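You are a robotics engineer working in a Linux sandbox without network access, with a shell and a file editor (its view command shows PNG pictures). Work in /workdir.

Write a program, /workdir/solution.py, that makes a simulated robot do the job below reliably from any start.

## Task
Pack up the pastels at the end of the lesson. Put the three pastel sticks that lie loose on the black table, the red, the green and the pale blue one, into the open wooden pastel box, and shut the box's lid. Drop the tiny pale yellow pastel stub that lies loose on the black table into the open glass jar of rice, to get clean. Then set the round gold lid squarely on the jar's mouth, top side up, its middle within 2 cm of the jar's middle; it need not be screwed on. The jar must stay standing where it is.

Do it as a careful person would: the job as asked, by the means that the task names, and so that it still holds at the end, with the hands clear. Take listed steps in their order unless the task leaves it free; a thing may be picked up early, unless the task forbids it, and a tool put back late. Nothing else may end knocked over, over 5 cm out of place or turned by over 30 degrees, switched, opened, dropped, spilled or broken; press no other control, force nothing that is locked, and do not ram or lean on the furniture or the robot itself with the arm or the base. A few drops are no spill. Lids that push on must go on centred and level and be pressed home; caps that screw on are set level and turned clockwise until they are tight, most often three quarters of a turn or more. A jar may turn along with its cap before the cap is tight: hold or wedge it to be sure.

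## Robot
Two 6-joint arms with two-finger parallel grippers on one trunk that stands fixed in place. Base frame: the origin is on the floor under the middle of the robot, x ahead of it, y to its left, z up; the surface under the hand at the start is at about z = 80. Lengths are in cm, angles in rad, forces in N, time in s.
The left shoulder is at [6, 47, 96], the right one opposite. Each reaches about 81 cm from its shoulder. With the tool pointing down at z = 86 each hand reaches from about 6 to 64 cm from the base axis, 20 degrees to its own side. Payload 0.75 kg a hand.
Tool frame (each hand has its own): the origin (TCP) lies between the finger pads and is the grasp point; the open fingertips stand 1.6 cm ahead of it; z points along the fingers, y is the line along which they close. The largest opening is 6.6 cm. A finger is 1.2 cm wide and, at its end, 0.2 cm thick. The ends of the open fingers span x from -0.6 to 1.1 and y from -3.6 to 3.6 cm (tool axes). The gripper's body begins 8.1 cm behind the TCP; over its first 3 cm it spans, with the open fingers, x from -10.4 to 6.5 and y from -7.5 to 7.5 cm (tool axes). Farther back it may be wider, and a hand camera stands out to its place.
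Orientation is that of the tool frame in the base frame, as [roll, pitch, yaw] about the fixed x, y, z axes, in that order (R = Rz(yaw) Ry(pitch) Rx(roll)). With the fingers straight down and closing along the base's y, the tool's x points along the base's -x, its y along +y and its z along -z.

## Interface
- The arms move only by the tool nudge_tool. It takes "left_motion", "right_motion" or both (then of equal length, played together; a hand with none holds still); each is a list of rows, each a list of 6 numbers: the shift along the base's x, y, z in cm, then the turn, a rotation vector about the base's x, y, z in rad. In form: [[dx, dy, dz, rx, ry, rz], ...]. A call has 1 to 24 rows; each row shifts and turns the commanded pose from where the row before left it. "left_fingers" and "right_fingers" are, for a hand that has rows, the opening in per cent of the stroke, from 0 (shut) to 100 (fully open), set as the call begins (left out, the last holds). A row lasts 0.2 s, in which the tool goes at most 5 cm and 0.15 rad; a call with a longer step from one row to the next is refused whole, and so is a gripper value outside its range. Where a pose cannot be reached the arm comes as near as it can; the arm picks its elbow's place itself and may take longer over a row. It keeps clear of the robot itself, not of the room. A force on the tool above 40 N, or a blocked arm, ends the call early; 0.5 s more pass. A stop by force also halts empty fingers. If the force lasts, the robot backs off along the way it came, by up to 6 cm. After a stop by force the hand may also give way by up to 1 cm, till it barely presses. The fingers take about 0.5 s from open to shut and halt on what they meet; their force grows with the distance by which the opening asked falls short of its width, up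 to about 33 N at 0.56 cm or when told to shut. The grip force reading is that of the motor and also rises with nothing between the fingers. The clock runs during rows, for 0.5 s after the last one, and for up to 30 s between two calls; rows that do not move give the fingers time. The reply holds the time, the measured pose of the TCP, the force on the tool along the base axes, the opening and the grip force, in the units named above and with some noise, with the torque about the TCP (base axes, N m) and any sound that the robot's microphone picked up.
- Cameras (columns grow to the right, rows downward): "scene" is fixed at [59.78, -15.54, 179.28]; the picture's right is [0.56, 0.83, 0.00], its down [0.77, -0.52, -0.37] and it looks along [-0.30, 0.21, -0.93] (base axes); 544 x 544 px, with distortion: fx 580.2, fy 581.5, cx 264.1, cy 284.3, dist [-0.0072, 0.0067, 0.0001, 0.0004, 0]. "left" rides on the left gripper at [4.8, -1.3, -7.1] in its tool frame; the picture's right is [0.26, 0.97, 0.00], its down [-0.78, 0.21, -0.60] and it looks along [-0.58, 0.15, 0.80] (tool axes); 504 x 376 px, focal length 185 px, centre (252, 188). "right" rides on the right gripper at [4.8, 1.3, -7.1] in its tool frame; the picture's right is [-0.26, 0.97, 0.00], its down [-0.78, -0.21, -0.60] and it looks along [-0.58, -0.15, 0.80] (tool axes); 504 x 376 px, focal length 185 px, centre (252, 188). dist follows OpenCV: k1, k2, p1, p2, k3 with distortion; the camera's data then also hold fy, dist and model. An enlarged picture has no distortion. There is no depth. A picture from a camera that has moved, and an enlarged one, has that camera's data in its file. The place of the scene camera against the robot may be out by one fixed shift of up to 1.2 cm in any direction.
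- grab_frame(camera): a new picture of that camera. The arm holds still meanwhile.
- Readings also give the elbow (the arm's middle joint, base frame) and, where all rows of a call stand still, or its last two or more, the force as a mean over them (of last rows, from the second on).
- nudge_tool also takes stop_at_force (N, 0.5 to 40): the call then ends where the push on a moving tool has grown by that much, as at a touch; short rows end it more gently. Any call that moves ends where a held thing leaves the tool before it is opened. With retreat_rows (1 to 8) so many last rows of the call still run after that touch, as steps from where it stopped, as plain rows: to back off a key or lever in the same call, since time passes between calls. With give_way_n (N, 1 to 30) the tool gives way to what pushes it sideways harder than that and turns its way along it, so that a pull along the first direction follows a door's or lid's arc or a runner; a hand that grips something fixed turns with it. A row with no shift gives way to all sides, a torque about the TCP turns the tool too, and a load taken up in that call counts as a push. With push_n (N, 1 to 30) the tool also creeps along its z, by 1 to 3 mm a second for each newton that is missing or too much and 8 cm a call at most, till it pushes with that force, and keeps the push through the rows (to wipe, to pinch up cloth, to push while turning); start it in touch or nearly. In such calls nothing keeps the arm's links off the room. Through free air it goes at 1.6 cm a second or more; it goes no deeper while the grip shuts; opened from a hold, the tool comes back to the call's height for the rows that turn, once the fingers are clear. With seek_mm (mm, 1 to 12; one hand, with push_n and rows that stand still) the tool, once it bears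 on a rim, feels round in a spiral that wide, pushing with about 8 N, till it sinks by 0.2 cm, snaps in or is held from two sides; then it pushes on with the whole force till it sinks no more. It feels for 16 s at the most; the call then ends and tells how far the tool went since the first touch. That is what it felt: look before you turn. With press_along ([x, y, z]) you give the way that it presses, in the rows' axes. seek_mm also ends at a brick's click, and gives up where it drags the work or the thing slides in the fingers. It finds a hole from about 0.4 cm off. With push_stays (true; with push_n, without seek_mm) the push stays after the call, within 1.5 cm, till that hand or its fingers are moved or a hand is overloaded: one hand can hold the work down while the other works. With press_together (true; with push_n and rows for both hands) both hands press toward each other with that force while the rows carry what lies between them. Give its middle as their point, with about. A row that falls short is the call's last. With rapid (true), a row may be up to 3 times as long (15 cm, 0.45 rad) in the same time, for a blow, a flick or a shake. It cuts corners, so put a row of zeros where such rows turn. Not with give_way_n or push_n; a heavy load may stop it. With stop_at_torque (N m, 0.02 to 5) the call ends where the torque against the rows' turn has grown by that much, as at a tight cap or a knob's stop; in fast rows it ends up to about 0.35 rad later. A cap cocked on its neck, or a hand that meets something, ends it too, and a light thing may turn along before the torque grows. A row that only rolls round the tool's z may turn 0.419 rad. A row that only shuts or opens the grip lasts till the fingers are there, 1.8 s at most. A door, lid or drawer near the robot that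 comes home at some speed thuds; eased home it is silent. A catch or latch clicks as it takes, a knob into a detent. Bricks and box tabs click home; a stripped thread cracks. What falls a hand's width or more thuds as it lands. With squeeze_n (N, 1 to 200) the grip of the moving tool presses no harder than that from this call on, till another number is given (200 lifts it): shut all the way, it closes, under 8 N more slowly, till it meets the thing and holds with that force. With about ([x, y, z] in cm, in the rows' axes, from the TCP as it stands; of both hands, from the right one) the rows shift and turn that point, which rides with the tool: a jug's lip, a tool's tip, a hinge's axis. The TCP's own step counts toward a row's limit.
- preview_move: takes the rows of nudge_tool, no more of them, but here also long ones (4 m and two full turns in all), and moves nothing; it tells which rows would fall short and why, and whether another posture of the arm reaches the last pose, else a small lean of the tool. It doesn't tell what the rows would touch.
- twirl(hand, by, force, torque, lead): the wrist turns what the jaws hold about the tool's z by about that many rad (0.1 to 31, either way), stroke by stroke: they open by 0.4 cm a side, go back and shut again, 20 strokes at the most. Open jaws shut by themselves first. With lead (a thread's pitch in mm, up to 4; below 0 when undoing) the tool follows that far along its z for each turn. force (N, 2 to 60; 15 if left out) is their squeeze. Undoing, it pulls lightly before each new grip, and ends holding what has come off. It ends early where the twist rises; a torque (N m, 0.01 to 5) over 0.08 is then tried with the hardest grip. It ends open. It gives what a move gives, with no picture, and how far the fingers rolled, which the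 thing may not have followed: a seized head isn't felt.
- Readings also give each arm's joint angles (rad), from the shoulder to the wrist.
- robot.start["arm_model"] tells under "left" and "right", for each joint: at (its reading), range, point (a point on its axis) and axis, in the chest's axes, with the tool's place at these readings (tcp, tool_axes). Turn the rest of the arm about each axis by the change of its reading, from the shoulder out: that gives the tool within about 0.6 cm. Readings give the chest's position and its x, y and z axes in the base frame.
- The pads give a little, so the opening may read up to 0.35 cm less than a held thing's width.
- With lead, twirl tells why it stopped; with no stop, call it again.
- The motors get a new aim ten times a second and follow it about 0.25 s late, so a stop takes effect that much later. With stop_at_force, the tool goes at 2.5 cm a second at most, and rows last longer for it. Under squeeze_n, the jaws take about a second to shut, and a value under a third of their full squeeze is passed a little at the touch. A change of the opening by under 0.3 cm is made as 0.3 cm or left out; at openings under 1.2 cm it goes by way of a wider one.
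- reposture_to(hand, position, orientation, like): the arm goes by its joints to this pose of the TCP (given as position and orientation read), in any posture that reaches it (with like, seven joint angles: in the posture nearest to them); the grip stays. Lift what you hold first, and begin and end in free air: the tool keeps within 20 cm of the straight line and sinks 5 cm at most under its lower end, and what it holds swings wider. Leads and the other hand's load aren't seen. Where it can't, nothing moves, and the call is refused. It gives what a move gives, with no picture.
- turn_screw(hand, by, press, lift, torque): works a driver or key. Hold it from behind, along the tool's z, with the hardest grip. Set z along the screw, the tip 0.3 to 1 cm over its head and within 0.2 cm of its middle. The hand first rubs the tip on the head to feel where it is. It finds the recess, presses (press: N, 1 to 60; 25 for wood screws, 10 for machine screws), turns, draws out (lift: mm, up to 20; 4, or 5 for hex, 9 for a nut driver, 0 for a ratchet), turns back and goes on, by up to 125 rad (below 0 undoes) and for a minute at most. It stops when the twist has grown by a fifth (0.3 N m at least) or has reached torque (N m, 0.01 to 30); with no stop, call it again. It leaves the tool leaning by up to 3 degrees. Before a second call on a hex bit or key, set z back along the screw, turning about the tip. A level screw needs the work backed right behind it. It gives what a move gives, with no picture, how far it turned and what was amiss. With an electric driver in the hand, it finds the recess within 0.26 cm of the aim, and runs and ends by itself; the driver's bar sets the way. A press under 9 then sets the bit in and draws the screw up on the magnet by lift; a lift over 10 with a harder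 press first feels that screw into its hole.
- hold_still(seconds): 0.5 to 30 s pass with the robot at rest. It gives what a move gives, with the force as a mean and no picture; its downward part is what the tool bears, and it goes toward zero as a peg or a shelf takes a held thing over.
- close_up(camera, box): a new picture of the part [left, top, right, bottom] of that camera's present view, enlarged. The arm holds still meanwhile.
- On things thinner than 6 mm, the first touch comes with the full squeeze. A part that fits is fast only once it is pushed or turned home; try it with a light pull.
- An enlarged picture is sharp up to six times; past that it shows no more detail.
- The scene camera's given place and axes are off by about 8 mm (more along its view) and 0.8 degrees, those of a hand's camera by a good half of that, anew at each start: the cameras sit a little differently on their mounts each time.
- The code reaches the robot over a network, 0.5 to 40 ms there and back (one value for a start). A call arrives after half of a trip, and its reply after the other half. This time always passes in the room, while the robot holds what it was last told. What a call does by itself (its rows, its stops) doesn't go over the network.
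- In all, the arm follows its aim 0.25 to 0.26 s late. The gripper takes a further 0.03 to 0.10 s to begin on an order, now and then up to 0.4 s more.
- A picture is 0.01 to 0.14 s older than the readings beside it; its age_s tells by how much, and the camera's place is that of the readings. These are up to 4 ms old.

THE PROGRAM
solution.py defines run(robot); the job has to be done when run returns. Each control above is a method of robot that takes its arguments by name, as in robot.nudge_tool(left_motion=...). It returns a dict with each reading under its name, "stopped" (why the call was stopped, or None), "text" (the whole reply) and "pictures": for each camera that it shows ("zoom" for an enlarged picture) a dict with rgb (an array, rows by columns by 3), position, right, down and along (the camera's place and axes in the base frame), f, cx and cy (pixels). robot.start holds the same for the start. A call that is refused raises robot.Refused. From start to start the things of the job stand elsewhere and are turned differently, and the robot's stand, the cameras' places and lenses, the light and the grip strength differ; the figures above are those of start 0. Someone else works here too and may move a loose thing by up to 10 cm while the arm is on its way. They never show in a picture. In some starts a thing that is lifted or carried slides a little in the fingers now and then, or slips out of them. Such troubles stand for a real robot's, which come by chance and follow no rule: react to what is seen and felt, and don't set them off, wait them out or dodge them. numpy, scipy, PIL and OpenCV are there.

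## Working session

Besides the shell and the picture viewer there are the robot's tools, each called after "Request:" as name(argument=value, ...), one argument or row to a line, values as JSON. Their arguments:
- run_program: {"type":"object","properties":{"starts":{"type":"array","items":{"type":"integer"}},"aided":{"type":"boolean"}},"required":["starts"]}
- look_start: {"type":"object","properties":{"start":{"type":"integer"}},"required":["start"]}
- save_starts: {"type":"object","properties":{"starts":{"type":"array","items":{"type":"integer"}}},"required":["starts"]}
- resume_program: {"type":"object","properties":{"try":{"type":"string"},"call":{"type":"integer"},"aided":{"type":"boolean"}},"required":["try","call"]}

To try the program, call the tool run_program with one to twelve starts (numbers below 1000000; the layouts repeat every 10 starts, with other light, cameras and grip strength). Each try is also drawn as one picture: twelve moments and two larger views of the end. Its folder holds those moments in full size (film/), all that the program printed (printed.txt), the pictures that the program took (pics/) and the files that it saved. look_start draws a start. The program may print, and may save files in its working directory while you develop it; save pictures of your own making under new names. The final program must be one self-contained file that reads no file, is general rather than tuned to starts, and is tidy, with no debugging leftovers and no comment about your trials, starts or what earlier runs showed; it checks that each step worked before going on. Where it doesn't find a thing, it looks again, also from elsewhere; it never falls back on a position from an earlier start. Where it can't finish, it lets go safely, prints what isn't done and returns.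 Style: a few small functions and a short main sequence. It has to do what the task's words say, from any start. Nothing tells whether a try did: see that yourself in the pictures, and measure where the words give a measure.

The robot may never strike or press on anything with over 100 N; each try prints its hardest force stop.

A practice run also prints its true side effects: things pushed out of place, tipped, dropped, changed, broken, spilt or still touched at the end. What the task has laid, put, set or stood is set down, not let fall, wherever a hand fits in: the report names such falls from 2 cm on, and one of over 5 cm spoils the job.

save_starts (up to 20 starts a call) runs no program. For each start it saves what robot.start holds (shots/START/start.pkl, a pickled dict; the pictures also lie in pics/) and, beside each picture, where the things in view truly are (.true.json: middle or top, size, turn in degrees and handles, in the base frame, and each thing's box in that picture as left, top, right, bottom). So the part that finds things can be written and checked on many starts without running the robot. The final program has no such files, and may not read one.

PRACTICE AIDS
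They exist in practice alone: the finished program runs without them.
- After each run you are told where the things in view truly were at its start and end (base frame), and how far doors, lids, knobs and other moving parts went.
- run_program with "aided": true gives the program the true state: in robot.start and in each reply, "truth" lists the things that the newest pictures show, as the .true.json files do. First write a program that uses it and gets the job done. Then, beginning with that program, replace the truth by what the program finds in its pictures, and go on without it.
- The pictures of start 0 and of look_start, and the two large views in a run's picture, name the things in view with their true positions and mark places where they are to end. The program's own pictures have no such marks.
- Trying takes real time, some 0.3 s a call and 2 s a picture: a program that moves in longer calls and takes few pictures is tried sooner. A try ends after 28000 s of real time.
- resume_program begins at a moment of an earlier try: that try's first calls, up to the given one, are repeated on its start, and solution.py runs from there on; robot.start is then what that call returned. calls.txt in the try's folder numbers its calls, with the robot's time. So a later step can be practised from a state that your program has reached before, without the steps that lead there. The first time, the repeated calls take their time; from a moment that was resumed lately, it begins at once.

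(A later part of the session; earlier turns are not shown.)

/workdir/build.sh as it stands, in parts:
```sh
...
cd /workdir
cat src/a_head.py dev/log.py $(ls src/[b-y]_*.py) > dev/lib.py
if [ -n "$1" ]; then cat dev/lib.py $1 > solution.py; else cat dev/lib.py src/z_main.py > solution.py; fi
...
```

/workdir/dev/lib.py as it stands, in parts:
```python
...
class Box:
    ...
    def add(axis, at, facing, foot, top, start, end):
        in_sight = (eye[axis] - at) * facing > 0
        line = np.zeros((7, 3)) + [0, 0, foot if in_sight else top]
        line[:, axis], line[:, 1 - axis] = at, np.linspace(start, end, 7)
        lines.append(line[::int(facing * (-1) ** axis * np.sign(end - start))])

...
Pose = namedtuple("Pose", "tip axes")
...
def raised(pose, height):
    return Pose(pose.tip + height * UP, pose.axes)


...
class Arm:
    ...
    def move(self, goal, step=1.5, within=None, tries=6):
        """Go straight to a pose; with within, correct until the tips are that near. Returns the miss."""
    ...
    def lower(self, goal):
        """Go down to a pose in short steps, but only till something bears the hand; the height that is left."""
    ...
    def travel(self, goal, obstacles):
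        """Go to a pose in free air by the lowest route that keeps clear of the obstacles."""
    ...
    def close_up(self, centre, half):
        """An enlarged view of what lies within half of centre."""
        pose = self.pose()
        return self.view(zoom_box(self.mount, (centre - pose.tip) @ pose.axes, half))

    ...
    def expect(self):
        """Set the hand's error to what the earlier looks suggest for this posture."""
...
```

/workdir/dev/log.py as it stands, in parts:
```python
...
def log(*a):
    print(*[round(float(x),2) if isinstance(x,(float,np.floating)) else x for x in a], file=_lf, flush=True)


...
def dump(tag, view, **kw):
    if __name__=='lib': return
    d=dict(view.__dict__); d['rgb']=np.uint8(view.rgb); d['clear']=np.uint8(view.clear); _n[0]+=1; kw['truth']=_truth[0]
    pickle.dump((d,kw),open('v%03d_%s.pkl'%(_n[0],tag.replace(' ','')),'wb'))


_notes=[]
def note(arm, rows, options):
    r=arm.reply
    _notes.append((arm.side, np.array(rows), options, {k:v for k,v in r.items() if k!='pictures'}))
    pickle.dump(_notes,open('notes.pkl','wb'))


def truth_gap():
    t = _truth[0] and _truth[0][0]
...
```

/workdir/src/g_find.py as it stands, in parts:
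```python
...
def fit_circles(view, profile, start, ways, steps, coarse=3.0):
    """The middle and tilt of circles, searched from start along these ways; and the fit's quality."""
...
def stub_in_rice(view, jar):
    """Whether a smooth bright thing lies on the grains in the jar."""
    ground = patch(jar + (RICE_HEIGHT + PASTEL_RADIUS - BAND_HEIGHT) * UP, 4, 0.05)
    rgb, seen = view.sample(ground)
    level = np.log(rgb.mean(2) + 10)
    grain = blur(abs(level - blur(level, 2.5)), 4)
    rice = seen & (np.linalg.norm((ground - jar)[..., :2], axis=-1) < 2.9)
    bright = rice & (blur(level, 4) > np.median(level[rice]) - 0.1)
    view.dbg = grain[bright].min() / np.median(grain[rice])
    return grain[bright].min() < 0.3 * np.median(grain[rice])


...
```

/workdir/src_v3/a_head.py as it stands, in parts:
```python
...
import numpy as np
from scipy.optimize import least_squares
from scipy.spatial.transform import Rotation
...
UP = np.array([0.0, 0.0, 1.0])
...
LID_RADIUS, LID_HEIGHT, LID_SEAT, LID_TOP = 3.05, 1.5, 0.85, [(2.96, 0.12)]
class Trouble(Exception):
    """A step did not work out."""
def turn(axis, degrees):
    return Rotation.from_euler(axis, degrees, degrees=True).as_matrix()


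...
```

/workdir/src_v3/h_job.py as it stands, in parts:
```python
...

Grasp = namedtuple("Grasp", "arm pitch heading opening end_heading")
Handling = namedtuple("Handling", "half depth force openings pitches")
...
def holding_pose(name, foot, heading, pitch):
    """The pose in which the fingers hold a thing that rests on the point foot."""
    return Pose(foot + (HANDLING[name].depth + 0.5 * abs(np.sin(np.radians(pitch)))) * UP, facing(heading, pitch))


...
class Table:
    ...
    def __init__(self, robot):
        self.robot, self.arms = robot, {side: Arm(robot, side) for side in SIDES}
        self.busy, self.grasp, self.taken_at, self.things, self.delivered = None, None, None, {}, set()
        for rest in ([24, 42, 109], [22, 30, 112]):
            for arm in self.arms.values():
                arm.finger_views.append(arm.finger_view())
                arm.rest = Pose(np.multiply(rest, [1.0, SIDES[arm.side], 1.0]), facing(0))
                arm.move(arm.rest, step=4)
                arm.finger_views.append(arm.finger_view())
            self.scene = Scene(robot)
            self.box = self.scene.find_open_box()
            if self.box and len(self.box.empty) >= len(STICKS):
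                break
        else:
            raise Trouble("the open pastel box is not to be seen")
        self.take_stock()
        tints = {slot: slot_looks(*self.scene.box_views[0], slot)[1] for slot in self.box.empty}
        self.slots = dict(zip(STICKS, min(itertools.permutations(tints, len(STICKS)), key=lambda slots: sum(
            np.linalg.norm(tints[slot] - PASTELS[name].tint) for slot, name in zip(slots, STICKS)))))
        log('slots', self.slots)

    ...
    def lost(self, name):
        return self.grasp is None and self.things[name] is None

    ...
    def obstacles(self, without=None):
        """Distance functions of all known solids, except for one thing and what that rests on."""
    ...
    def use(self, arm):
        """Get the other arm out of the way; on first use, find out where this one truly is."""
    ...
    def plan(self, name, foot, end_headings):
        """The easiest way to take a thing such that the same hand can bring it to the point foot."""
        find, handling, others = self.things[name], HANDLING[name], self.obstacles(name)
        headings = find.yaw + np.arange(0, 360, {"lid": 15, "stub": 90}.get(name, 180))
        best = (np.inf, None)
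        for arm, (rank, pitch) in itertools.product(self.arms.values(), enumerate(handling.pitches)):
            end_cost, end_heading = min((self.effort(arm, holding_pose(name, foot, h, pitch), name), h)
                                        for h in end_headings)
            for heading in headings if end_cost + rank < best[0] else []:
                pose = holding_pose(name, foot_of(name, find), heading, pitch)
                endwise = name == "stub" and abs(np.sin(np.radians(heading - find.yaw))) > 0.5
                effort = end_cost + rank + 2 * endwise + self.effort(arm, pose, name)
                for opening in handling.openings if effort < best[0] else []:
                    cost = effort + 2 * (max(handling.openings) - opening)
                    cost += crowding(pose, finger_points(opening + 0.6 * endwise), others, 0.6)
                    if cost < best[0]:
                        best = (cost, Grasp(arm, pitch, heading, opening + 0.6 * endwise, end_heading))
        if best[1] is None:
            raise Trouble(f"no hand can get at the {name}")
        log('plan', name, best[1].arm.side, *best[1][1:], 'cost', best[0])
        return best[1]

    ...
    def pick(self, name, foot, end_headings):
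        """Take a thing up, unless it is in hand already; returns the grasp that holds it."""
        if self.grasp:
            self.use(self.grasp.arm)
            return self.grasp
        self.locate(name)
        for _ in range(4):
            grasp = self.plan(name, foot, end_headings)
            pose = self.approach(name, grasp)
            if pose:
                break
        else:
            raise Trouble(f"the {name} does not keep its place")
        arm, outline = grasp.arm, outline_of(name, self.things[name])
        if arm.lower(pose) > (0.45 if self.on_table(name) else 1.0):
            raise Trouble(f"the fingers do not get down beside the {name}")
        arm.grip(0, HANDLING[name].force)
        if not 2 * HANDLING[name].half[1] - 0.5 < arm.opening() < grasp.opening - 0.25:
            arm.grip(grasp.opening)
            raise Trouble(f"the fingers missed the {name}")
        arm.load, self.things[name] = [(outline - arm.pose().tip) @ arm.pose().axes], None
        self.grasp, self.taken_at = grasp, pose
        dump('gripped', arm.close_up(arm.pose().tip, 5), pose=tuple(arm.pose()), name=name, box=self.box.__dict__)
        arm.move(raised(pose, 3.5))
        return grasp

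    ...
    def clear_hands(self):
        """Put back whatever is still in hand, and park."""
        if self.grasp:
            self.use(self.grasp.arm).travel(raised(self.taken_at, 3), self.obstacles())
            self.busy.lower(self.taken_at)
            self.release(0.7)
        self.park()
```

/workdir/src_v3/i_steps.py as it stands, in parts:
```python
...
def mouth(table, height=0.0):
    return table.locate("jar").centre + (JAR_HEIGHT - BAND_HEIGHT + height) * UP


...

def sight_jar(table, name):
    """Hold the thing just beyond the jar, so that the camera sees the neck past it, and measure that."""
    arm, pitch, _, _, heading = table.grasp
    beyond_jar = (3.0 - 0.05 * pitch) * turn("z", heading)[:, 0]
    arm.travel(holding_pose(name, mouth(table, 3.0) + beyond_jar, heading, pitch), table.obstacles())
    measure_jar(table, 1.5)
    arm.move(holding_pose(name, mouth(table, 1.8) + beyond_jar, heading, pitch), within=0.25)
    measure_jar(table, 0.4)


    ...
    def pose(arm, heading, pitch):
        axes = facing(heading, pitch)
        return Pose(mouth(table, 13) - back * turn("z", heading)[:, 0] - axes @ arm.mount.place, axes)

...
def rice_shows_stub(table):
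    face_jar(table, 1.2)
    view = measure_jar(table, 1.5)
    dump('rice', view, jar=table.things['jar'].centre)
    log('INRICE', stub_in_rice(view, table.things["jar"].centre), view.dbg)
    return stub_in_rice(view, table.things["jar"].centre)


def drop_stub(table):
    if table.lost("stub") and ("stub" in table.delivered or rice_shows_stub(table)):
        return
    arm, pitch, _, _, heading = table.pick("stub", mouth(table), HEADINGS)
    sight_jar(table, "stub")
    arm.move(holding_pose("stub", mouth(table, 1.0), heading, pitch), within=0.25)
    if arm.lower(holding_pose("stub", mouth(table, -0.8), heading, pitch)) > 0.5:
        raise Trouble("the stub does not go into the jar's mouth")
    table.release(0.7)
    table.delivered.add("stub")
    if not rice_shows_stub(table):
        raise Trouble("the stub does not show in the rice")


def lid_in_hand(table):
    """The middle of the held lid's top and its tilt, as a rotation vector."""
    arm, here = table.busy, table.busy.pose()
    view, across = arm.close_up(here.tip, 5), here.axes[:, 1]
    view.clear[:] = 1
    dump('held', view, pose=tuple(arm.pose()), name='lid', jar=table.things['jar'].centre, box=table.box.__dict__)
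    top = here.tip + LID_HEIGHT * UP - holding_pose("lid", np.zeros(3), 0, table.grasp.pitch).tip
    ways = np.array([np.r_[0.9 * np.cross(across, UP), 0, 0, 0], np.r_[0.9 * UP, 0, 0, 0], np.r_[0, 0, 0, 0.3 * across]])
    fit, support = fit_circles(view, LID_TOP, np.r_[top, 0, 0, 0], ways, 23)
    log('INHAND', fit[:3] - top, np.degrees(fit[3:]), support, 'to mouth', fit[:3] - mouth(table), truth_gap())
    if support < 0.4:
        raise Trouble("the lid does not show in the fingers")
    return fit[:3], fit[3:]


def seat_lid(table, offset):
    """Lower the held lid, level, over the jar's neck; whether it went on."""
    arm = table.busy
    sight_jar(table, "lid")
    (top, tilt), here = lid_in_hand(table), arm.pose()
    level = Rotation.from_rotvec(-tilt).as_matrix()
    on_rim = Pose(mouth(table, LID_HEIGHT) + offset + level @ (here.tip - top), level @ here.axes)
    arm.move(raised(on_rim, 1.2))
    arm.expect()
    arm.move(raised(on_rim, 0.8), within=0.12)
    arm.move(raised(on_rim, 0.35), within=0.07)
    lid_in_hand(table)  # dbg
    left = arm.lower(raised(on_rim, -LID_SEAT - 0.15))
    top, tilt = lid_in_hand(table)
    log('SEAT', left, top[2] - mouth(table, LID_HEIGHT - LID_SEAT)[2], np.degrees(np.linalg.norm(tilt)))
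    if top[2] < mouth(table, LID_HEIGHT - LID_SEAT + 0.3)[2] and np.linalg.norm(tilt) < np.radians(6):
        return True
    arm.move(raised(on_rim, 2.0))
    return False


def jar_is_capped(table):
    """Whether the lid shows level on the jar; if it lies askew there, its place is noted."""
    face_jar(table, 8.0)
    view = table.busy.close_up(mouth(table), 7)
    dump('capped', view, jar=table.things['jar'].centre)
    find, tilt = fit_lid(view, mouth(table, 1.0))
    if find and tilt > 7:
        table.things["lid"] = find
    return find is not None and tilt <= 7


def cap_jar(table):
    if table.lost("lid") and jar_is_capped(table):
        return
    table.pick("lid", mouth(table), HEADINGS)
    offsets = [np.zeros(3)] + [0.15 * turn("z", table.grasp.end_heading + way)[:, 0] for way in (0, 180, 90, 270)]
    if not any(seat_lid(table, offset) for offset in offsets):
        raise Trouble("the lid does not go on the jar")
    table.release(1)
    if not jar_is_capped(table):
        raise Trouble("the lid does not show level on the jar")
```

Request:
resume_program(
  try="021_start3209",
  call=117,
  aided=true,
)

```text
start 3209: the program ran to its end; ended at 153 s after 34 calls; force stops 0; side effects: none; picture: runs/022_start3209/film.png
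truly, at the start (base frame, cm): scarlet pastel middle [33.7, 29.9, 80.6], turned -41.0 degrees; wooden pastel box middle [40.0, 12.0, 81.1], turned -90.0 degrees; leaf green pastel middle [48.7, 37.9, 80.6], turned -101.0 degrees; sky blue pastel middle [24.5, 22.9, 80.7], turned 55.0 degrees; pastel box lid middle [51.9, 12.0, 90.5], turned to 104.0 degrees (shut 0.0, open 104.0); butter pastel stub middle [28.2, -23.3, 80.7], turned -111.0 degrees; rice jar middle [34.0, -11.2, 86.4], turned -132.0 degrees; jar lid middle [40.0, -21.0, 80.7], turned -90.0 degrees; lemon pastel middle [35.7, 19.4, 81.5], turned 3.0 degrees; gold pastel middle [36.3, 15.5, 81.4], turned 2.0 degrees; ochre pastel middle [36.0, 12.1, 81.5], turned -1.0 degrees; white pastel middle [36.0, 22.9, 81.5], turned -1.0 degrees; rose pastel middle [35.8, 1.1, 81.4], turned 1.0 degrees; crimson pastel middle [36.0, 4.8, 81.4], turned 0.0 degrees; cobalt pastel middle [43.8, 19.2, 81.4], turned 2.0 degrees; turquoise pastel middle [44.1, 15.6, 81.4], turned -2.0 degrees
truly, at the end (base frame, cm): scarlet pastel middle [35.5, 8.9, 81.4], turned -180.0 degrees; wooden pastel box middle [39.6, 12.4, 81.1], turned -90.0 degrees; leaf green pastel middle [43.5, 12.5, 81.4], turned 1.0 degrees; sky blue pastel middle [43.4, 23.5, 81.5], turned -180.0 degrees; pastel box lid middle [51.5, 12.4, 90.5], turned to 104.0 degrees (shut 0.0, open 104.0); butter pastel stub middle [28.2, -23.3, 80.7], turned -111.0 degrees; rice jar middle [34.0, -11.2, 86.4], turned -132.0 degrees; jar lid middle [40.0, -21.0, 80.7], turned -90.0 degrees; blank pastel card middle [60.5, 29.5, 80.3], turned -88.0 degrees; cobalt pastel middle [43.4, 19.6, 81.4], turned 2.0 degrees; turquoise pastel middle [43.7, 16.0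, 81.4], turned -2.0 degrees; fixative pump middle [67.0, 12.5, 99.6], slid to -0.0 (shut 0.0, open 0.6); white pastel middle [35.6, 23.3, 81.5], turned -1.0 degrees; lemon pastel middle [35.4, 19.8, 81.5], turned 3.0 degrees; fixative bottle middle [67.0, 12.5, 89.0], turned -90.0 degrees; microfibre cloth middle [63.0, 52.3, 81.1], its own corners [[54.8, 60.1, 80.3], [54.6, 59.1, 80.9], [53.4, 58.5, 81.2], [55.5, 60.2, 82.0]], 27% lying open
truly, parts that move: pastel box lid turns from 0 (shut) to 104 (open) degrees: 104 at the start, 104 to 104 on the way, 104 at the end; fixative pump slides from 0 (shut) to 6 (open) mm: -0 at the start, -0 to -0 on the way, -0 at the end
0 [43.34, 23.29, 92.4] [-1.0, 1.6, -8.5] [39.6, 12.4, 81.1] [51.5, 12.4, 90.5]
2 [43.3, 23.2, 97.44] [-1.8, 0.4, -10.0] [39.6, 12.4, 81.1] [51.5, 12.4, 90.5]
4 [43.31, 23.22, 102.32] [-0.8, 0.5, -9.7] [39.6, 12.4, 81.1] [51.5, 12.4, 90.5]
6 [41.44, 25.37, 99.18] [12.5, -8.6, 4.0] [39.6, 12.4, 81.1] [51.5, 12.4, 90.5]
8 [39.33, 26.98, 96.47] [13.1, -8.7, 1.5] [39.6, 12.4, 81.1] [51.5, 12.4, 90.5]
10 [37.48, 28.34, 94.39] [12.5, -7.8, 0.7] [39.6, 12.4, 81.1] [51.5, 12.4, 90.5]
12 [36.0, 29.12, 92.79] [1.6, -1.5, 4.2] [39.6, 12.4, 81.1] [51.5, 12.4, 90.5]
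14 [34.88, 29.48, 91.76] [2.2, -0.8, 4.6] [39.6, 12.4, 81.1] [51.5, 12.4, 90.5]
16 [34.55, 29.44, 91.38] [3.1, -1.4, 3.9] [39.6, 12.4, 81.1] [51.5, 12.4, 90.5]
18 [35.24, 29.09, 91.52] [-12.8, 2.0, -2.0] [39.6, 12.4, 81.1] [51.5, 12.4, 90.5]
20 [36.82, 28.62, 92.18] [-14.0, 1.9, -1.6] [39.6, 12.4, 81.1] [51.5, 12.4, 90.5]
22 [39.19, 28.23, 93.37] [-14.1, 0.6, -1.5] [39.6, 12.4, 81.1] [51.5, 12.4, 90.5]
24 [42.34, 28.19, 94.84] [-13.8, 1.0, -1.9] [39.6, 12.4, 81.1] [51.5, 12.4, 90.5]
26 [45.93, 28.71, 96.62] [-15.6, -0.5, 0.3] [39.6, 12.4, 81.1] [51.5, 12.4, 90.5]
28 [49.51, 29.94, 98.59] [-16.7, -2.3, 0.0] [39.6, 12.4, 81.1] [51.5, 12.4, 90.5]
30 [52.8, 32.15, 100.64] [-18.0, -2.1, -0.9] [39.6, 12.4, 81.1] [51.5, 12.4, 90.5]
32 [52.84, 32.17, 96.15] [5.1, 0.2, 4.6] [39.6, 12.4, 81.1] [51.5, 12.4, 90.5]
```

```bash
cd /workdir; python3 - <<'E'
p='src/i_steps.py'; s=open(p).read()
a=s.index('def lid_in_hand'); b=s.index('def jar_is_capped')
s=s[:a]+'''def lid_in_hand(table):
    """The middle of the held lid's top and its tilt, as a rotation vector."""
    arm, here = table.busy, table.busy.pose()
    view, across, ahead = arm.close_up(here.tip, 5), here.axes[:, 1], np.cross(here.axes[:, 1], UP)
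    view.clear[:] = 1
    dump('held', view, pose=tuple(arm.pose()), name='lid', jar=table.things['jar'].centre, box=table.box.__dict__)
    top = here.tip + (LID_HEIGHT + 0.2) * UP - holding_pose("lid", np.zeros(3), 0, table.grasp.pitch).tip
    ways = block_diag([0.8 * ahead, 0.8 * UP], [0.3 * across, 0.18 * ahead])
    fit, support = max((fit_circles(view, LID_TOP, np.r_[top, 0, 0, 0], ways[:count], steps)
                        for count, steps in ((3, 23), (4, 13))), key=lambda option: option[1])
    log('INHAND', fit[:3] - top, np.degrees(fit[3:]), support, 'to mouth', fit[:3] - mouth(table), truth_gap())
    if support < 0.4:
        raise Trouble("the lid does not show in the fingers")
    return fit[:3], fit[3:]


def seat_lid(table):
    """Lower the held lid, level, over the jar's neck. Where it catches, it tips to the side that it is off to."""
    arm, offset = table.busy, np.zeros(3)
    for _ in range(5):
        sight_jar(table, "lid")
        (top, tilt), here = lid_in_hand(table), arm.pose()
        level = Rotation.from_rotvec(-tilt).as_matrix()
        on_rim = Pose(mouth(table, LID_HEIGHT) + offset + level @ (here.tip - top), level @ here.axes)
        arm.move(raised(on_rim, 1.2))
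        arm.expect()
        arm.move(raised(on_rim, 0.8), within=0.12)
        arm.move(raised(on_rim, 0.35), within=0.07)
        lid_in_hand(table)  # dbg
        arm.lower(raised(on_rim, -LID_SEAT - 0.15))
        top, tilt = lid_in_hand(table)
        log('SEAT', offset, top[2] - mouth(table, LID_HEIGHT - LID_SEAT)[2], np.degrees(np.linalg.norm(tilt)))
        if top[2] < mouth(table, LID_HEIGHT - LID_SEAT + 0.3)[2] and np.linalg.norm(tilt) < np.radians(6):
            return
        arm.move(raised(on_rim, 2.0))
        offset = 0.7 * offset - 0.13 * np.cross(tilt, UP) / (np.linalg.norm(tilt) + 1e-3)
    raise Trouble("the lid does not go on the jar")


'''+s[b:]
s=s.replace('''    offsets = [np.zeros(3)] + [0.15 * turn("z", table.grasp.end_heading + way)[:, 0] for way in (0, 180, 90, 270)]
    if not any(seat_lid(table, offset) for offset in offsets):
        raise Trouble("the lid does not go on the jar")
''','''    seat_lid(table)
''')
s=s.replace('''("stub" in table.delivered or rice_shows_stub(table))''','''(table.stub_dropped or rice_shows_stub(table))''').replace('''    table.delivered.add("stub")\n''','''    table.stub_dropped = True\n''')
open(p,'w').write(s)
p='src/a_head.py'; s=open(p).read()
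s=s.replace("from scipy.optimize","from scipy.linalg import block_diag\nfrom scipy.optimize")
open(p,'w').write(s)
p='src/h_job.py'; s=open(p).read()
s=s.replace("self.busy, self.grasp, self.taken_at, self.things, self.delivered = None, None, None, {}, set()","self.busy, self.grasp, self.things, self.taken_at, self.stub_dropped = None, None, {}, {}, False")
s=s.replace('''        return self.grasp is None and self.things[name] is None''','''        """Whether a thing was taken up and is now neither in hand nor on the table."""
        return name in self.taken_at and self.grasp is None and self.things[name] is None''')
s=s.replace("self.grasp, self.taken_at = grasp, pose","self.grasp, self.taken_at[name] = grasp, pose")
s=s.replace('''            self.use(self.grasp.arm).travel(raised(self.taken_at, 3), self.obstacles())
            self.busy.lower(self.taken_at)
''','''            pose = self.taken_at[self.grasp.name]
            self.use(self.grasp.arm).travel(raised(pose, 3), self.obstacles())
            self.busy.lower(pose)
''')
s=s.replace('"arm pitch heading opening end_heading"','"name arm pitch heading opening end_heading"').replace("Grasp(arm, pitch,","Grasp(name, arm, pitch,").replace("*best[1][1:]","*best[1][2:]")
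open(p,'w').write(s)
p='src/i_steps.py'; s=open(p).read()
s=s.replace('''def sight_jar(table, name):''','def sight_jar(table):').replace("    arm, pitch, _, _, heading = table.grasp\n","    name, arm, pitch, _, _, heading = table.grasp\n").replace('sight_jar(table, "lid")','sight_jar(table)').replace('sight_jar(table, "stub")','sight_jar(table)').replace('    arm, pitch, _, _, heading = table.pick("stub"','    _, arm, pitch, _, _, heading = table.pick("stub"')
open(p,'w').write(s)
p='src/g_find.py'; s=open(p).read()
s=s.replace("grain[bright].min() < 0.3 *","grain[bright].min() < 0.22 *")
open(p,'w').write(s)
p='dev/log.py'; s=open(p).read()
s=s.replace('''    r=arm.reply
''','''    r=arm.reply
    for t in r.get('truth') or []:
        if t['name'] in ('wooden pastel box','rice jar'):
            c=np.array(t['centre']); old=_last.setdefault(t['name'],c)
            if abs(c-old).max()>0.05: log('   MOVED',t['name'],c-old,'t',r['time']); _last[t['name']]=c
''').replace("_notes=[]","_notes=[]; _last={}")
open(p,'w').write(s)
E
./build.sh; grep -n "delivered\|taken_at\|table.grasp\b" src/*.py | cut -c1-170
```

```text
1433 solution.py
src/h_job.py:47:        self.busy, self.grasp, self.things, self.taken_at, self.stub_dropped = None, None, {}, {}, False
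src/h_job.py:87:        return name in self.taken_at and self.grasp is None and self.things[name] is None
src/h_job.py:227:        self.grasp, self.taken_at[name] = grasp, pose
src/h_job.py:242:            pose = self.taken_at[self.grasp.name]
src/i_steps.py:113:    name, arm, pitch, _, _, heading = table.grasp
src/i_steps.py:165:    top = here.tip + (LID_HEIGHT + 0.2) * UP - holding_pose("lid", np.zeros(3), 0, table.grasp.pitch).tip
```

Request:
run_program(
  starts=[3209,2444,2000,2222],
  aided=true,
)

```text
start 3209: the program ran to its end; ended at 275 s after 218 calls; force stops 0; side effects: none; picture: runs/023_start3209/film.png
truly, at the start (base frame, cm): scarlet pastel middle [33.7, 29.9, 80.6], turned -41.0 degrees; wooden pastel box middle [40.0, 12.0, 81.1], turned -90.0 degrees; leaf green pastel middle [48.7, 37.9, 80.6], turned -101.0 degrees; sky blue pastel middle [24.5, 22.9, 80.7], turned 55.0 degrees; pastel box lid middle [51.9, 12.0, 90.5], turned to 104.0 degrees (shut 0.0, open 104.0); butter pastel stub middle [28.2, -23.3, 80.7], turned -111.0 degrees; rice jar middle [34.0, -11.2, 86.4], turned -132.0 degrees; jar lid middle [40.0, -21.0, 80.7], turned -90.0 degrees; lemon pastel middle [35.7, 19.4, 81.5], turned 3.0 degrees; gold pastel middle [36.3, 15.5, 81.4], turned 2.0 degrees; ochre pastel middle [36.0, 12.1, 81.5], turned -1.0 degrees; white pastel middle [36.0, 22.9, 81.5], turned -1.0 degrees; rose pastel middle [35.8, 1.1, 81.4], turned 1.0 degrees; crimson pastel middle [36.0, 4.8, 81.4], turned 0.0 degrees; cobalt pastel middle [43.8, 19.2, 81.4], turned 2.0 degrees; turquoise pastel middle [44.1, 15.6, 81.4], turned -2.0 degrees
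truly, at the end (base frame, cm): wooden pastel box middle [39.9, 12.1, 81.1], turned -90.0 degrees; pastel box lid middle [39.8, 12.1, 83.3], turned to -0.0 degrees (shut 0.0, open 104.0); butter pastel stub middle [33.9, -11.4, 83.2], turned -18.0 degrees; rice jar middle [34.0, -11.2, 86.4], turned -132.0 degrees; jar lid middle [34.0, -11.2, 92.7], turned -16.0 degrees; cream pastel middle [53.8, -37.4, 80.7], turned -52.0 degrees
truly, parts that move: pastel box lid turns from 0 (shut) to 104 (open) degrees: 104 at the start, -0 to 104 on the way, -0 at the end; fixative pump slides from 0 (shut) to 6 (open) mm: -0 at the start, -0 to -0 on the way, -0 at the end
All done.

start 2444: the program ran to its end; ended at 286 s after 242 calls; force stops 0; side effects: none; picture: runs/023_start2444/film.png
truly, at the start (base frame, cm): scarlet pastel middle [41.3, 23.9, 80.6], turned -30.0 degrees; wooden pastel box middle [40.0, -3.0, 81.1], turned -90.0 degrees; leaf green pastel middle [47.9, 18.7, 80.6], turned 6.0 degrees; sky blue pastel middle [24.6, 11.5, 80.7], turned -34.0 degrees; pastel box lid middle [51.9, -3.0, 90.5], turned to 104.0 degrees (shut 0.0, open 104.0); butter pastel stub middle [30.3, -34.1, 80.7], turned -72.0 degrees; rice jar middle [41.9, -25.3, 86.4], turned 161.0 degrees; jar lid middle [40.0, -36.0, 80.7], turned -90.0 degrees; white pastel middle [36.0, 7.9, 81.5], turned -1.0 degrees; lemon pastel middle [35.7, 4.4, 81.5], turned 3.0 degrees; gold pastel middle [36.3, 0.5, 81.4], turned 2.0 degrees; ochre pastel middle [36.0, -2.9, 81.5], turned -1.0 degrees; cobalt pastel middle [43.8, 4.2, 81.4], turned 2.0 degrees; rose pastel middle [35.8, -13.9, 81.4], turned 1.0 degrees; turquoise pastel middle [44.1, 0.6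, 81.4], turned -2.0 degrees; crimson pastel middle [36.0, -10.2, 81.4], turned 0.0 degrees
truly, at the end (base frame, cm): wooden pastel box middle [40.0, -3.0, 81.1], turned -90.0 degrees; pastel box lid middle [40.0, -3.0, 83.3], turned to -0.0 degrees (shut 0.0, open 104.0); butter pastel stub middle [41.6, -25.2, 83.2], turned -168.0 degrees; rice jar middle [41.9, -25.3, 86.4], turned 162.0 degrees; jar lid middle [41.9, -25.3, 92.7], turned 164.0 degrees; graphite stick middle [52.1, -29.1, 80.3], turned 122.0 degrees; cream pastel middle [53.8, -52.4, 80.7], turned -52.0 degrees; oak moulding sample middle [53.0, -24.5, 80.5], turned 108.0 degrees
truly, parts that move: pastel box lid turns from 0 (shut) to 104 (open) degrees: 104 at the start, -0 to 104 on the way, -0 at the end; fixative pump slides from 0 (shut) to 6 (open) mm: -0 at the start, -0 to -0 on the way, -0 at the end
All done.

start 2000: the program ran to its end; ended at 273 s after 227 calls; force stops 0; side effects: none; picture: runs/023_start2000/film.png
truly, at the start (base frame, cm): scarlet pastel middle [36.9, 20.1, 80.6], turned 109.0 degrees; wooden pastel box middle [40.0, 2.0, 81.1], turned -90.0 degrees; leaf green pastel middle [41.2, 33.3, 80.6], turned 87.0 degrees; sky blue pastel middle [28.1, 11.0, 80.7], turned 174.0 degrees; pastel box lid middle [51.9, 2.0, 90.5], turned to 104.0 degrees (shut 0.0, open 104.0); butter pastel stub middle [34.0, -20.4, 80.7], turned -31.0 degrees; rice jar middle [42.6, -19.3, 86.4], turned -21.0 degrees; jar lid middle [40.0, -31.0, 80.7], turned -90.0 degrees; rose pastel middle [35.8, -8.9, 81.4], turned 1.0 degrees; white pastel middle [36.0, 12.9, 81.5], turned -1.0 degrees; lemon pastel middle [35.7, 9.4, 81.5], turned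 3.0 degrees; gold pastel middle [36.3, 5.5, 81.4], turned 2.0 degrees; crimson pastel middle [36.0, -5.2, 81.4], turned 0.0 degrees; ochre pastel middle [36.0, 2.1, 81.5], turned -1.0 degrees; ash grey pastel middle [44.1, -8.9, 81.4], turned 2.0 degrees; umber pastel middle [44.1, -5.4, 81.5], turned 3.0 degrees
truly, at the end (base frame, cm): wooden pastel box middle [40.3, 1.8, 81.1], turned -90.0 degrees; pastel box lid middle [40.2, 1.8, 83.3], turned to -0.0 degrees (shut 0.0, open 104.0); butter pastel stub middle [42.6, -19.4, 83.3], turned 157.0 degrees; rice jar middle [42.4, -19.3, 86.4], turned -21.0 degrees; jar lid middle [42.4, -19.3, 92.7], turned -92.0 degrees; cream pastel middle [53.8, -47.4, 80.7], turned -52.0 degrees; graphite stick middle [52.1, -24.1, 80.3], turned 122.0 degrees
truly, parts that move: pastel box lid turns from 0 (shut) to 104 (open) degrees: 104 at the start, -0 to 104 on the way, -0 at the end; fixative pump slides from 0 (shut) to 6 (open) mm: -0 at the start, -0 to -0 on the way, -0 at the end
All done.

start 2222: the program ran to its end; ended at 291 s after 232 calls; force stops 0; side effects: none; picture: runs/023_start2222/film.png
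truly, at the start (base frame, cm): scarlet pastel middle [38.9, 37.1, 80.6], turned 19.0 degrees; wooden pastel box middle [45.0, 12.0, 81.1], turned -90.0 degrees; leaf green pastel middle [48.6, 41.0, 80.6], turned -49.0 degrees; sky blue pastel middle [31.4, 23.0, 80.7], turned 89.0 degrees; pastel box lid middle [56.9, 12.0, 90.5], turned to 104.0 degrees (shut 0.0, open 104.0); butter pastel stub middle [50.8, -15.1, 80.7], turned -82.0 degrees; rice jar middle [43.1, -7.7, 86.4], turned -90.0 degrees; jar lid middle [45.0, -21.0, 80.7], turned -90.0 degrees; lemon pastel middle [40.7, 19.4, 81.5], turned 3.0 degrees; white pastel middle [41.0, 22.9, 81.5], turned -1.0 degrees; gold pastel middle [41.3, 15.5, 81.4], turned 2.0 degrees; ochre pastel middle [41.0, 12.1, 81.5], turned -1.0 degrees; cobalt pastel middle [48.8, 19.2, 81.4], turned 2.0 degrees; crimson pastel middle [41.0, 4.8, 81.4], turned 0.0 degrees; turquoise pastel middle [49.1, 15.6, 81.4], turned -2.0 degrees; rose pastel middle [40.8, 1.1, 81.4], turned 1.0 degrees
truly, at the end (base frame, cm): wooden pastel box middle [44.9, 12.3, 81.1], turned -90.0 degrees; pastel box lid middle [44.8, 12.3, 83.3], turned to -0.0 degrees (shut 0.0, open 104.0); butter pastel stub middle [43.3, -8.2, 83.2], turned -77.0 degrees; rice jar middle [43.0, -7.6, 86.4], turned -91.0 degrees; jar lid middle [43.0, -7.6, 92.7], turned -72.0 degrees
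truly, parts that move: pastel box lid turns from 0 (shut) to 104 (open) degrees: 104 at the start, -0 to 104 on the way, -0 at the end; fixative pump slides from 0 (shut) to 6 (open) mm: -0 at the start, -0 to -0 on the way, -0 at the end
All done.
```

```bash
cd /workdir; for s in 3209 2444 2000 2222; do echo == $s; grep -B4 -A1 MOVED runs/023_start$s/log.txt | cut -c1-150; grep -E "SEAT|TROUBLE|agreement" runs/023_start$s/log.txt | tr '\n' ' '; echo; done
```

```text
== 3209
   move [33.08  7.57 81.64] err [-0.17  0.09 -0.2 ] [ 0.3   0.23 -0.23] [0.2, -1.3, 4.5]
   move [33.08  7.57 81.08] err [-0.    0.06 -0.14] [0.03 0.13 0.04] [-0.5, -2.0, 4.7]
   lower left -0.14 pressed 0
   grip left 1.89 -> 1.74 0.0
   MOVED wooden pastel box [-0.1  0.1  0. ] t 62.1
   move [33.14  7.54 85.93] err [-0.02  0.12 -0.03] [-0.    0.11 -0.23] [-2.3, 3.3, -8.4]
--
   move [41.05 11.3  81.34] err [-0.02  0.02 -0.04] [0.03 0.1  0.07] [2.2, -4.5, 5.4]
   move [41.05 11.3  81.16] err [-0.01  0.05 -0.04] [0.14 0.1  0.11] [0.3, -3.4, 6.1]
   lower left -0.04 pressed 0
   grip left 1.81 -> 1.76 0.1
   MOVED wooden pastel box [0.  0.1 0. ] t 100.1
   move [41.05 11.33 86.12] err [ 0.15 -0.21 -0.01] [-0.26 -0.23 -0.17] [-2.6, 3.3, -8.6]
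--
   move [40.96 22.27 82.46] err [-0.06 -0.05 -0.11] [ 0.01 -0.05  0.05] [2.1, -3.6, 5.4]
   move [40.96 22.27 81.85] err [-0.02  0.04 -0.14] [ 0.22 -0.29 -0.42] [3.3, -4.3, 6.3]
   move [40.96 22.27 81.22] err [-0.18  0.   -0.08] [-0.14  0.35  0.19] [-11.1, 6.9, 5.9]
   lower left -0.03 pressed 0
   MOVED wooden pastel box [ 0.  -0.1  0. ] t 132.1
   grip left 1.89 -> 1.84 0.0
   box agreement 0.88    box agreement 0.76    box agreement 0.73    box agreement 0.67 SEAT [0. 0. 0.] -0.03 0.88 
== 2444
   move [36.65 -7.8  82.46] err [-0.08  0.19 -0.4 ] [ 0.39  0.17 -0.12] [1.4, -7.6, 3.4]
   move [36.65 -7.8  81.56] err [0.07 0.07 0.08] [ 0.18  0.17 -0.1 ] [-10.7, 26.8, 1.8]
   move [36.65 -7.8  81.16] err [ 0.1   0.14 -0.1 ] [-0.1  -0.07  0.34] [3.1, -6.6, 5.0]
   lower left -0.1 pressed 0
   MOVED wooden pastel box [0.  0.1 0. ] t 71.2
   grip left 1.87 -> 1.78 0.0
--
   move [44.83  6.73 81.98] err [ 0.   -0.13  0.08] [-0.34 -0.13 -0.1 ] [-4.7, 5.2, 4.1]
   move [44.83  6.73 81.56] err [-0.04  0.13 -0.25] [ 0.29 -0.07 -0.04] [-0.3, -0.6, 3.6]
   move [44.83  6.73 81.16] err [ 0.05  0.02 -0.12] [ 0.29  0.1  -0.04] [-11.4, 14.9, 3.8]
   lower left -0.12 pressed 0
   MOVED wooden pastel box [ 0.  -0.1  0. ] t 135.0
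   grip left 1.89 -> 1.8 0.0
   box agreement 0.83    box agreement 0.64    box agreement 0.72    box agreement 0.6 SEAT [0. 0. 0.] -0.04 1.1 
== 2000
   move [35.68 -2.71 82.46] err [-0.04 -0.06 -0.16] [ 0.27 -0.02  0.04] [-2.2, 4.9, -7.4]
   move [35.68 -2.71 81.8 ] err [-0.12  0.12 -0.01] [ 0.27  0.09 -0.07] [1.0, -4.3, 5.3]
   move [35.68 -2.71 81.29] err [-0.03  0.12 -0.09] [ 0.22 -0.03  0.42] [-7.6, 18.1, 3.9]
   lower left 0.04 pressed 0
   MOVED wooden pastel box [0.  0.1 0. ] t 56.3
   grip left 1.89 -> 1.82 0.1
--
   move [43.65 11.94 81.39] err [-0.08  0.03 -0.03] [0.05 0.13 0.01] [0.8, -0.4, 5.4]
   move [43.65 11.94 81.16] err [-0.14  0.11 -0.17] [ 0.35  0.31 -0.07] [-2.5, 4.2, 6.1]
   lower left -0.17 pressed 0
   grip left 1.89 -> 1.82 0.1
   MOVED wooden pastel box [0.  0.1 0. ] t 122.8
   move [43.59 11.96 85.99] err [ 0.06 -0.13 -0.26] [-0.    0.11  0.23] [0.4, 0.7, -9.4]
--
   move [33.36  5.94 84.8 ] err [-0.02 -0.09 -0.13] [-0.33  0.23  0.14] [-9.2, 13.6, 0.9]
   move [33.36  5.94 84.17] err [-0.06  0.02 -0.15] [ 0.08 -0.01  0.25] [1.8, -2.4, 6.2]
   move [33.36  5.94 83.52] err [-0.1   0.08  0.07] [ 0.12 -0.05  0.25] [3.6, -5.5, 12.5]
   move [33.36  5.94 83.09] err [-0.08  0.07  0.49] [ 0.04 -0.13 -0.03] [-4.7, 6.1, 17.3]
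   MOVED wooden pastel box [ 0.2 -0.3  0. ] t 168.9
   move [33.36  5.94 83.07] err [ 0.12 -0.2   0.54] [-0.77 -0.13 -0.04] [-13.0, 17.6, 17.9]
   lower left 1.31 pressed 1.03
AJAR -0.19
   MOVED wooden pastel box [ 0.1 -0.1  0. ] t 170.2
   move [33.36  5.94 88.8 ] err [ 0.03  0.06 -1.5 ] [ 0.56  0.4  -0.03] [0.8, -0.6, -8.7]
--
   move [ 42.32 -20.55  93.78] err [-0.13 -0.1  -0.19] [-0.14  0.22 -0.11] [-11.1, -8.4, -1.9]
   move [ 42.32 -20.55  93.78] err [ 0.01 -0.01 -0.02] [ 0.06 -0.13 -0.12] [-16.6, -13.4, -5.8]
INHAND [-0.07 -0.04 -0.11] [-0.04  1.76 -0.01] 0.75 to mouth [-0.09 -0.07  2.  ] ('TRUE', array([ 0.  , -0.1 ,  2.05]), 0)
   move [ 42.32 -20.55  93.26] err [-0.03 -0.04  0.05] [-0.09  0.11  0.12] [2.4, 1.8, 6.8]
   MOVED rice jar [0.1 0.1 0.1] t 258.9
   move [ 42.32 -20.55  92.81] err [0.11 0.21 0.33] [ 0.51 -0.47  0.21] [12.8, 10.7, 17.5]
   MOVED rice jar [-0.2 -0.2 -0.1] t 259.6
   move [ 42.32 -20.55  92.65] err [-0.08 -0.1  -0.3 ] [-0.23  0.03  0.01] [-0.2, 1.6, 6.9]
   lower left -0.09 pressed 0
INHAND [ 0.01  0.01 -0.09] [-0.18  0.96 -0.01] 0.77 to mouth [-0.09 -0.11  0.6 ] ('TRUE', array([0.1 , 0.  , 0.65]), 1)
SEAT [0. 0. 0.] -0.05 0.98
   MOVED rice jar [-0.1  0.1  0. ] t 261.6
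   grip right 7.02 -> 6.59 0.0
   box agreement 0.73    box agreement 0.77    box agreement 0.71    box agreement 0.56 SEAT [0. 0. 0.] -0.05 0.98 
== 2222
   move [42.05  8.12 82.46] err [-0.07  0.01 -0.11] [ 0.08  0.08 -0.34] [0.9, -4.8, 5.2]
   move [42.05  8.12 81.85] err [-0.05  0.08 -0.07] [ 0.08  0.25 -0.05] [-0.2, -0.6, 5.8]
   move [42.05  8.12 81.28] err [ 0.03  0.12 -0.09] [-0.03  0.07  0.3 ] [2.9, -3.7, 5.4]
   lower left 0.03 pressed 0
   MOVED wooden pastel box [0.  0.1 0. ] t 63.7
   grip left 1.88 -> 1.91 0.0
--
   move [50.07 11.73 82.46] err [ 0.04  0.03 -0.09] [ 0.16  0.06 -0.05] [3.4, -3.9, 5.9]
   move [50.07 11.73 81.87] err [ 0.02  0.01 -0.15] [-0.05  0.11  0.26] [2.7, -3.6, 4.1]
   move [50.07 11.73 81.22] err [-0.03  0.04 -0.09] [-0.21  0.11  0.36] [3.5, -5.2, 6.9]
   lower left -0.03 pressed 0
   MOVED wooden pastel box [0.  0.1 0. ] t 99.2
   grip left 1.8 -> 1.79 0.0
--
   move [50.13 22.7  81.39] err [ 0.01  0.05 -0.09] [-0.09 -0.07  0.18] [3.7, -1.8, 5.6]
   move [50.13 22.7  81.16] err [ 0.02  0.06 -0.07] [ 0.01 -0.07  0.28] [2.2, -2.1, 5.7]
   lower left -0.07 pressed 0
   grip left 1.88 -> 1.79 0.1
   MOVED wooden pastel box [-0.1  0.1  0. ] t 132.3
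   move [50.17 22.78 86.09] err [-0.02  0.05 -0.15] [-0.    0.11  0.12] [-2.1, 2.9, -8.7]
--
INHAND [ 0.12  0.2  -0.36] [-0.06 -0.55 -0.  ] 0.67 to mouth [ 0.12 -0.02  1.96] ('TRUE', array([0.1 , 0.  , 2.25]), 0)
   move [43.54 -8.15 93.52] err [-0.01 -0.06 -0.19] [-0.31  0.17  0.09] [9.9, 10.1, 12.7]
   move [43.54 -8.15 92.83] err [-0.03 -0.02  0.5 ] [ 0.36 -0.28  0.05] [16.3, 18.0, 6.0]
   move [43.54 -8.15 92.83] err [ 0.01 -0.01  0.08] [ 0.24 -0.15  0.06] [-13.0, -15.7, -2.8]
   MOVED rice jar [-0.1  0.1  0. ] t 275.8
   move [43.54 -8.15 92.57] err [ 0.05  0.07 -0.08] [-0.03  0.12 -0.43] [-15.7, -17.7, -3.3]
   box agreement 0.7    box agreement 0.77    box agreement 0.63    box agreement 0.57 SEAT [0. 0. 0.] -0.21 0.01 
```

```bash
cd /workdir; cat > dev/t37.py <<'E'
import re,glob,sys,numpy as np
from collections import defaultdict
S=defaultdict(list)
num=lambda s:[float(x) for x in re.findall(r'-?\d+\.?\d*(?:e-?\d+)?',s)]
for d in sorted(sum((glob.glob('runs/%s_start*'%a) for a in sys.argv[1:]),[])):
    last=''
    for l in open(d+'/log.txt'):
        t=d[5:]
        if l.startswith('plan'): last=' '.join(l.split()[1:2]); S['plan cost '+last].append((num(l)[-1],t))
        elif l.startswith('  seen jar'): S['jar support'].append((num(l)[3],t)); S['jar off'].append((np.hypot(*num(l)[:2]),t))
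        elif l.startswith('  seen'):
            if 'NONE' in l: print(t,l.strip())
            else: S['seen off '+last].append((np.hypot(*num(l)[:2]),t)); S['seen doubt '+last].append((num(l)[4],t))
        elif l.startswith('  look'): S['look area'].append((num(l)[-1],t))
        elif l.startswith('calibrate'): S['calib'].append((num(l)[-1],t))
        elif l.startswith('box ['): S['box support'].append((num(l)[-1],t))
        elif l.startswith('LOOKS'): S['slot grain'].append((num(l.split(')')[-1])[-1],t))
        elif 'travel' in l: S['gap'].append((num(l)[-2],t))
        elif re.match(r'   grip \w+ 0 ->',l) and num(l)[1]>0.2: S['grip '+last].append((num(l)[1],t))
        elif 'agreement' in l: S['agree'].append((num(l)[-1],t))
        elif 'lower left' in l and last in('red','green','stub'): S['lower '+last].append((num(l)[0],t))
        elif 'TEXT' in l or 'TROUBLE' in l or l.startswith('search'): print(t,l.strip()[:170])
for k in sorted(S):
    v=sorted(S[k]); print('%-18s n%3d min %.2f %s  med %.2f  max %.2f %s'%(k,len(v),*v[0],v[len(v)//2][0],*v[-1]))
E
python3 dev/t37.py 021 023
```

```text
021_start2111 seen blue stick NONE
021_start2111 search stub -12 -36 None
021_start2111 search stub 5 -36 None
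021_start2111 search stub -12 -18 Find(doubt=np.float64(1.3013204017585047), centre=array([ 34.64, -26.62,  80.68]), yaw=np.float64(-179.16470408333998))
021_start2222 TROUBLE the lid does not show in the fingers
021_start2222 TROUBLE the lid does not show in the fingers
agree              n 64 min 0.37 021_start3209  med 0.72  max 0.88 023_start3209
box support        n 18 min 0.08 021_start2222  med 0.82  max 0.83 023_start2000
calib              n 32 min 0.50 021_start2333  med 0.59  max 0.72 021_start2777
gap                n299 min 1.80 021_start2222  med 2.96  max 17.31 021_start2111
grip blue          n 16 min 1.31 021_start2111  med 1.36  max 1.68 021_start3103
grip green         n 16 min 1.25 021_start2000  med 1.25  max 1.29 021_start2222
grip lid           n 16 min 5.90 021_start2999  med 5.98  max 6.03 021_start2333
grip red           n 16 min 1.33 021_start2222  med 1.34  max 1.36 023_start3209
grip stub          n 16 min 1.43 021_start2333  med 1.44  max 2.04 023_start3209
jar off            n 91 min 0.00 021_start3103  med 0.08  max 0.45 021_start2111
jar support        n 91 min 0.48 021_start2888  med 0.63  max 0.74 021_start2777
look area          n387 min 56.00 021_start2999  med 209.00  max 606.00 021_start2333
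lower green        n 32 min -0.23 021_start2000  med -0.06  max 0.09 023_start2444
lower red          n 32 min -0.21 021_start2000  med -0.07  max 0.08 021_start2666
lower stub         n 32 min -0.36 021_start2222  med -0.05  max 0.10 023_start2444
plan cost blue     n 16 min 0.41 021_start2000  med 1.15  max 9.90 021_start2111
plan cost green    n 16 min 0.31 021_start2222  med 0.58  max 3.29 021_start2333
plan cost lid      n 16 min 0.00 021_start2000  med 1.01  max 3.33 021_start2555
plan cost red      n 16 min 1.26 021_start2222  med 3.37  max 16.99 023_start2444
plan cost stub     n 16 min 0.08 021_start3103  med 2.16  max 19.63 021_start2555
seen doubt blue    n 31 min 0.07 021_start2222  med 1.07  max 3.81 021_start2999
seen doubt green   n 32 min 0.24 023_start2000  med 0.66  max 6.29 023_start2444
seen doubt lid     n 32 min 0.10 021_start3209  med 0.13  max 0.18 021_start2333
seen doubt red     n 32 min 0.15 021_start3209  med 0.82  max 3.10 021_start3103
seen doubt stub    n 32 min 0.07 021_start3209  med 0.93  max 3.67 021_start2111
seen off blue      n 31 min 0.03 021_start3209  med 0.15  max 0.45 021_start2999
seen off green     n 32 min 0.03 021_start2111  med 0.13  max 0.53 021_start3103
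seen off lid       n 32 min 0.01 021_start2999  med 0.08  max 0.24 021_start2555
seen off red       n 32 min 0.01 023_start2444  med 0.10  max 0.35 021_start2222
seen off stub      n 32 min 0.01 021_start2222  med 0.07  max 0.44 021_start2111
slot grain         n 48 min 5.72 021_start2666  med 9.38  max 15.96 021_start2111
```

```bash
cd /workdir; for f in runs/02[13]_start*/log.txt; do awk -v f=$f '/^plan/{p=$2} /AJAR/{p="aj"} /^  look/{ if ($NF<100) print substr(f,6,14), p, $0}' $f; done | cut -c1-190; grep -B8 -A12 "grip left 0 -> 1.68" runs/021_start3103/log.txt | cut -c1-160
```

```text
021_start2111/ blue   look left [28.36  7.18 83.37] shift [-0.43 -1.9  -0.42] turn [-0.66  2.52  3.53] new [-0.04 -0.14 -0.31] [ 0.05  0.12 -0.23] area 87
021_start2222/ red   look left [42.02  8.14 83.03] shift [ 1.46 -0.32 -0.17] turn [ 0.96 -0.67 -0.42] new [ 0.02  0.01 -0.06] [ 0.09  0.07 -0.07] area 99
021_start2999/ blue   look left [26.28 23.74 83.39] shift [ 1.37 -0.45  0.31] turn [-0.51  0.51  1.58] new [-0.07  0.09  0.13] [-0.02 -0.02 -0.18] area 56
021_start3209/ blue   look left [21.94 23.   83.35] shift [-3.04 -1.23  0.25] turn [-0.74  0.62  2.25] new [-0.09  0.06  0.08] [-0.17 -0.04 -0.18] area 95
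023_start2222/ red   look left [42.12  8.08 82.98] shift [ 1.44 -0.37 -0.18] turn [ 0.99 -0.63 -0.45] new [ 0.   -0.06 -0.07] [ 0.08  0.09 -0.11] area 95
023_start3209/ blue   look left [22.12 22.96 83.44] shift [-3.01 -1.25  0.23] turn [-0.66  0.8   2.27] new [-0.05  0.01  0.08] [-0.06  0.04 -0.21] area 99
   move [28.02 14.75 81.96] err [0.01 0.09 0.1 ] [ 0.21 -0.17  0.04] [0.0, -3.7, 5.6]
   move [28.02 14.75 81.56] err [ 0.03  0.04 -0.06] [-0.17 -0.33  0.45] [0.6, -4.5, 5.2]
   move [28.02 14.75 81.  ] err [ 0.04 -0.08  0.06] [-0.51 -0.09  0.06] [1.1, -3.5, 6.2]
   move [28.02 14.75 80.55] err [0.   0.04 0.04] [ 0.27 -0.08 -0.2 ] [-6.5, 15.6, 7.1]
   move [28.02 14.75 80.36] err [0.01 0.03 0.24] [ 0.27 -0.08 -0.2 ] [-5.0, 12.9, 11.2]
   move [28.02 14.75 80.36] err [0.02 0.03 0.22] [-0.07  0.04 -0.24] [-3.9, -1.9, 20.2]
   move [28.02 14.75 80.36] err [0.04 0.03 0.22] [-0.06  0.16 -0.3 ] [-8.9, 14.9, 18.7]
   lower left 0.22 pressed 0.68
   grip left 0 -> 1.68 8.2
   move [28.02 14.75 83.86] err [ 0.04  0.02 -1.04] [-0.62 -0.27  0.31] [-1.1, 2.7, -8.3]
  travel left t 117.2 [45.17 23.74 84.56] height 86.0 fold 0 gap 2.0 rows 14
   arrived [-0.07  0.03  0.01]
   move [45.17 23.74 84.56] err [ 0.07 -0.14 -0.1 ] [-0.17  0.09  0.07] [-0.8, 1.2, -9.4]
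  look left [45.26 23.63 84.33] shift [ 1.34  1.74 -0.43] turn [0.14 1.73 2.95] new [ 0.03  0.04 -0.13] [-0.05  0.19  0.31] area 211
   box agreement 0.73
   move [45.17 23.74 83.06] err [-0.09 -0.03  0.23] [-0.19  0.14 -0.08] [2.9, -2.0, 6.5]
  look left [45.15 23.69 83.5 ] shift [ 1.41  1.71 -0.22] turn [0.21 1.53 3.05] new [ 0.05 -0.02  0.11] [-0.03  0.05  0.25] area 194
   move [45.17 23.74 82.46] err [-0.05 -0.08 -0.1 ] [-0.01 -0.05 -0.11] [1.8, -2.9, 6.6]
   move [45.17 23.74 81.86] err [ 0.06  0.12 -0.13] [-0.01 -0.05 -0.17] [2.1, -2.7, 5.9]
   move [45.17 23.74 81.23] err [ 0.    0.14 -0.13] [0.21 0.12 0.05] [-1.4, 0.5, 5.5]
   lower left -0.06 pressed 0
```

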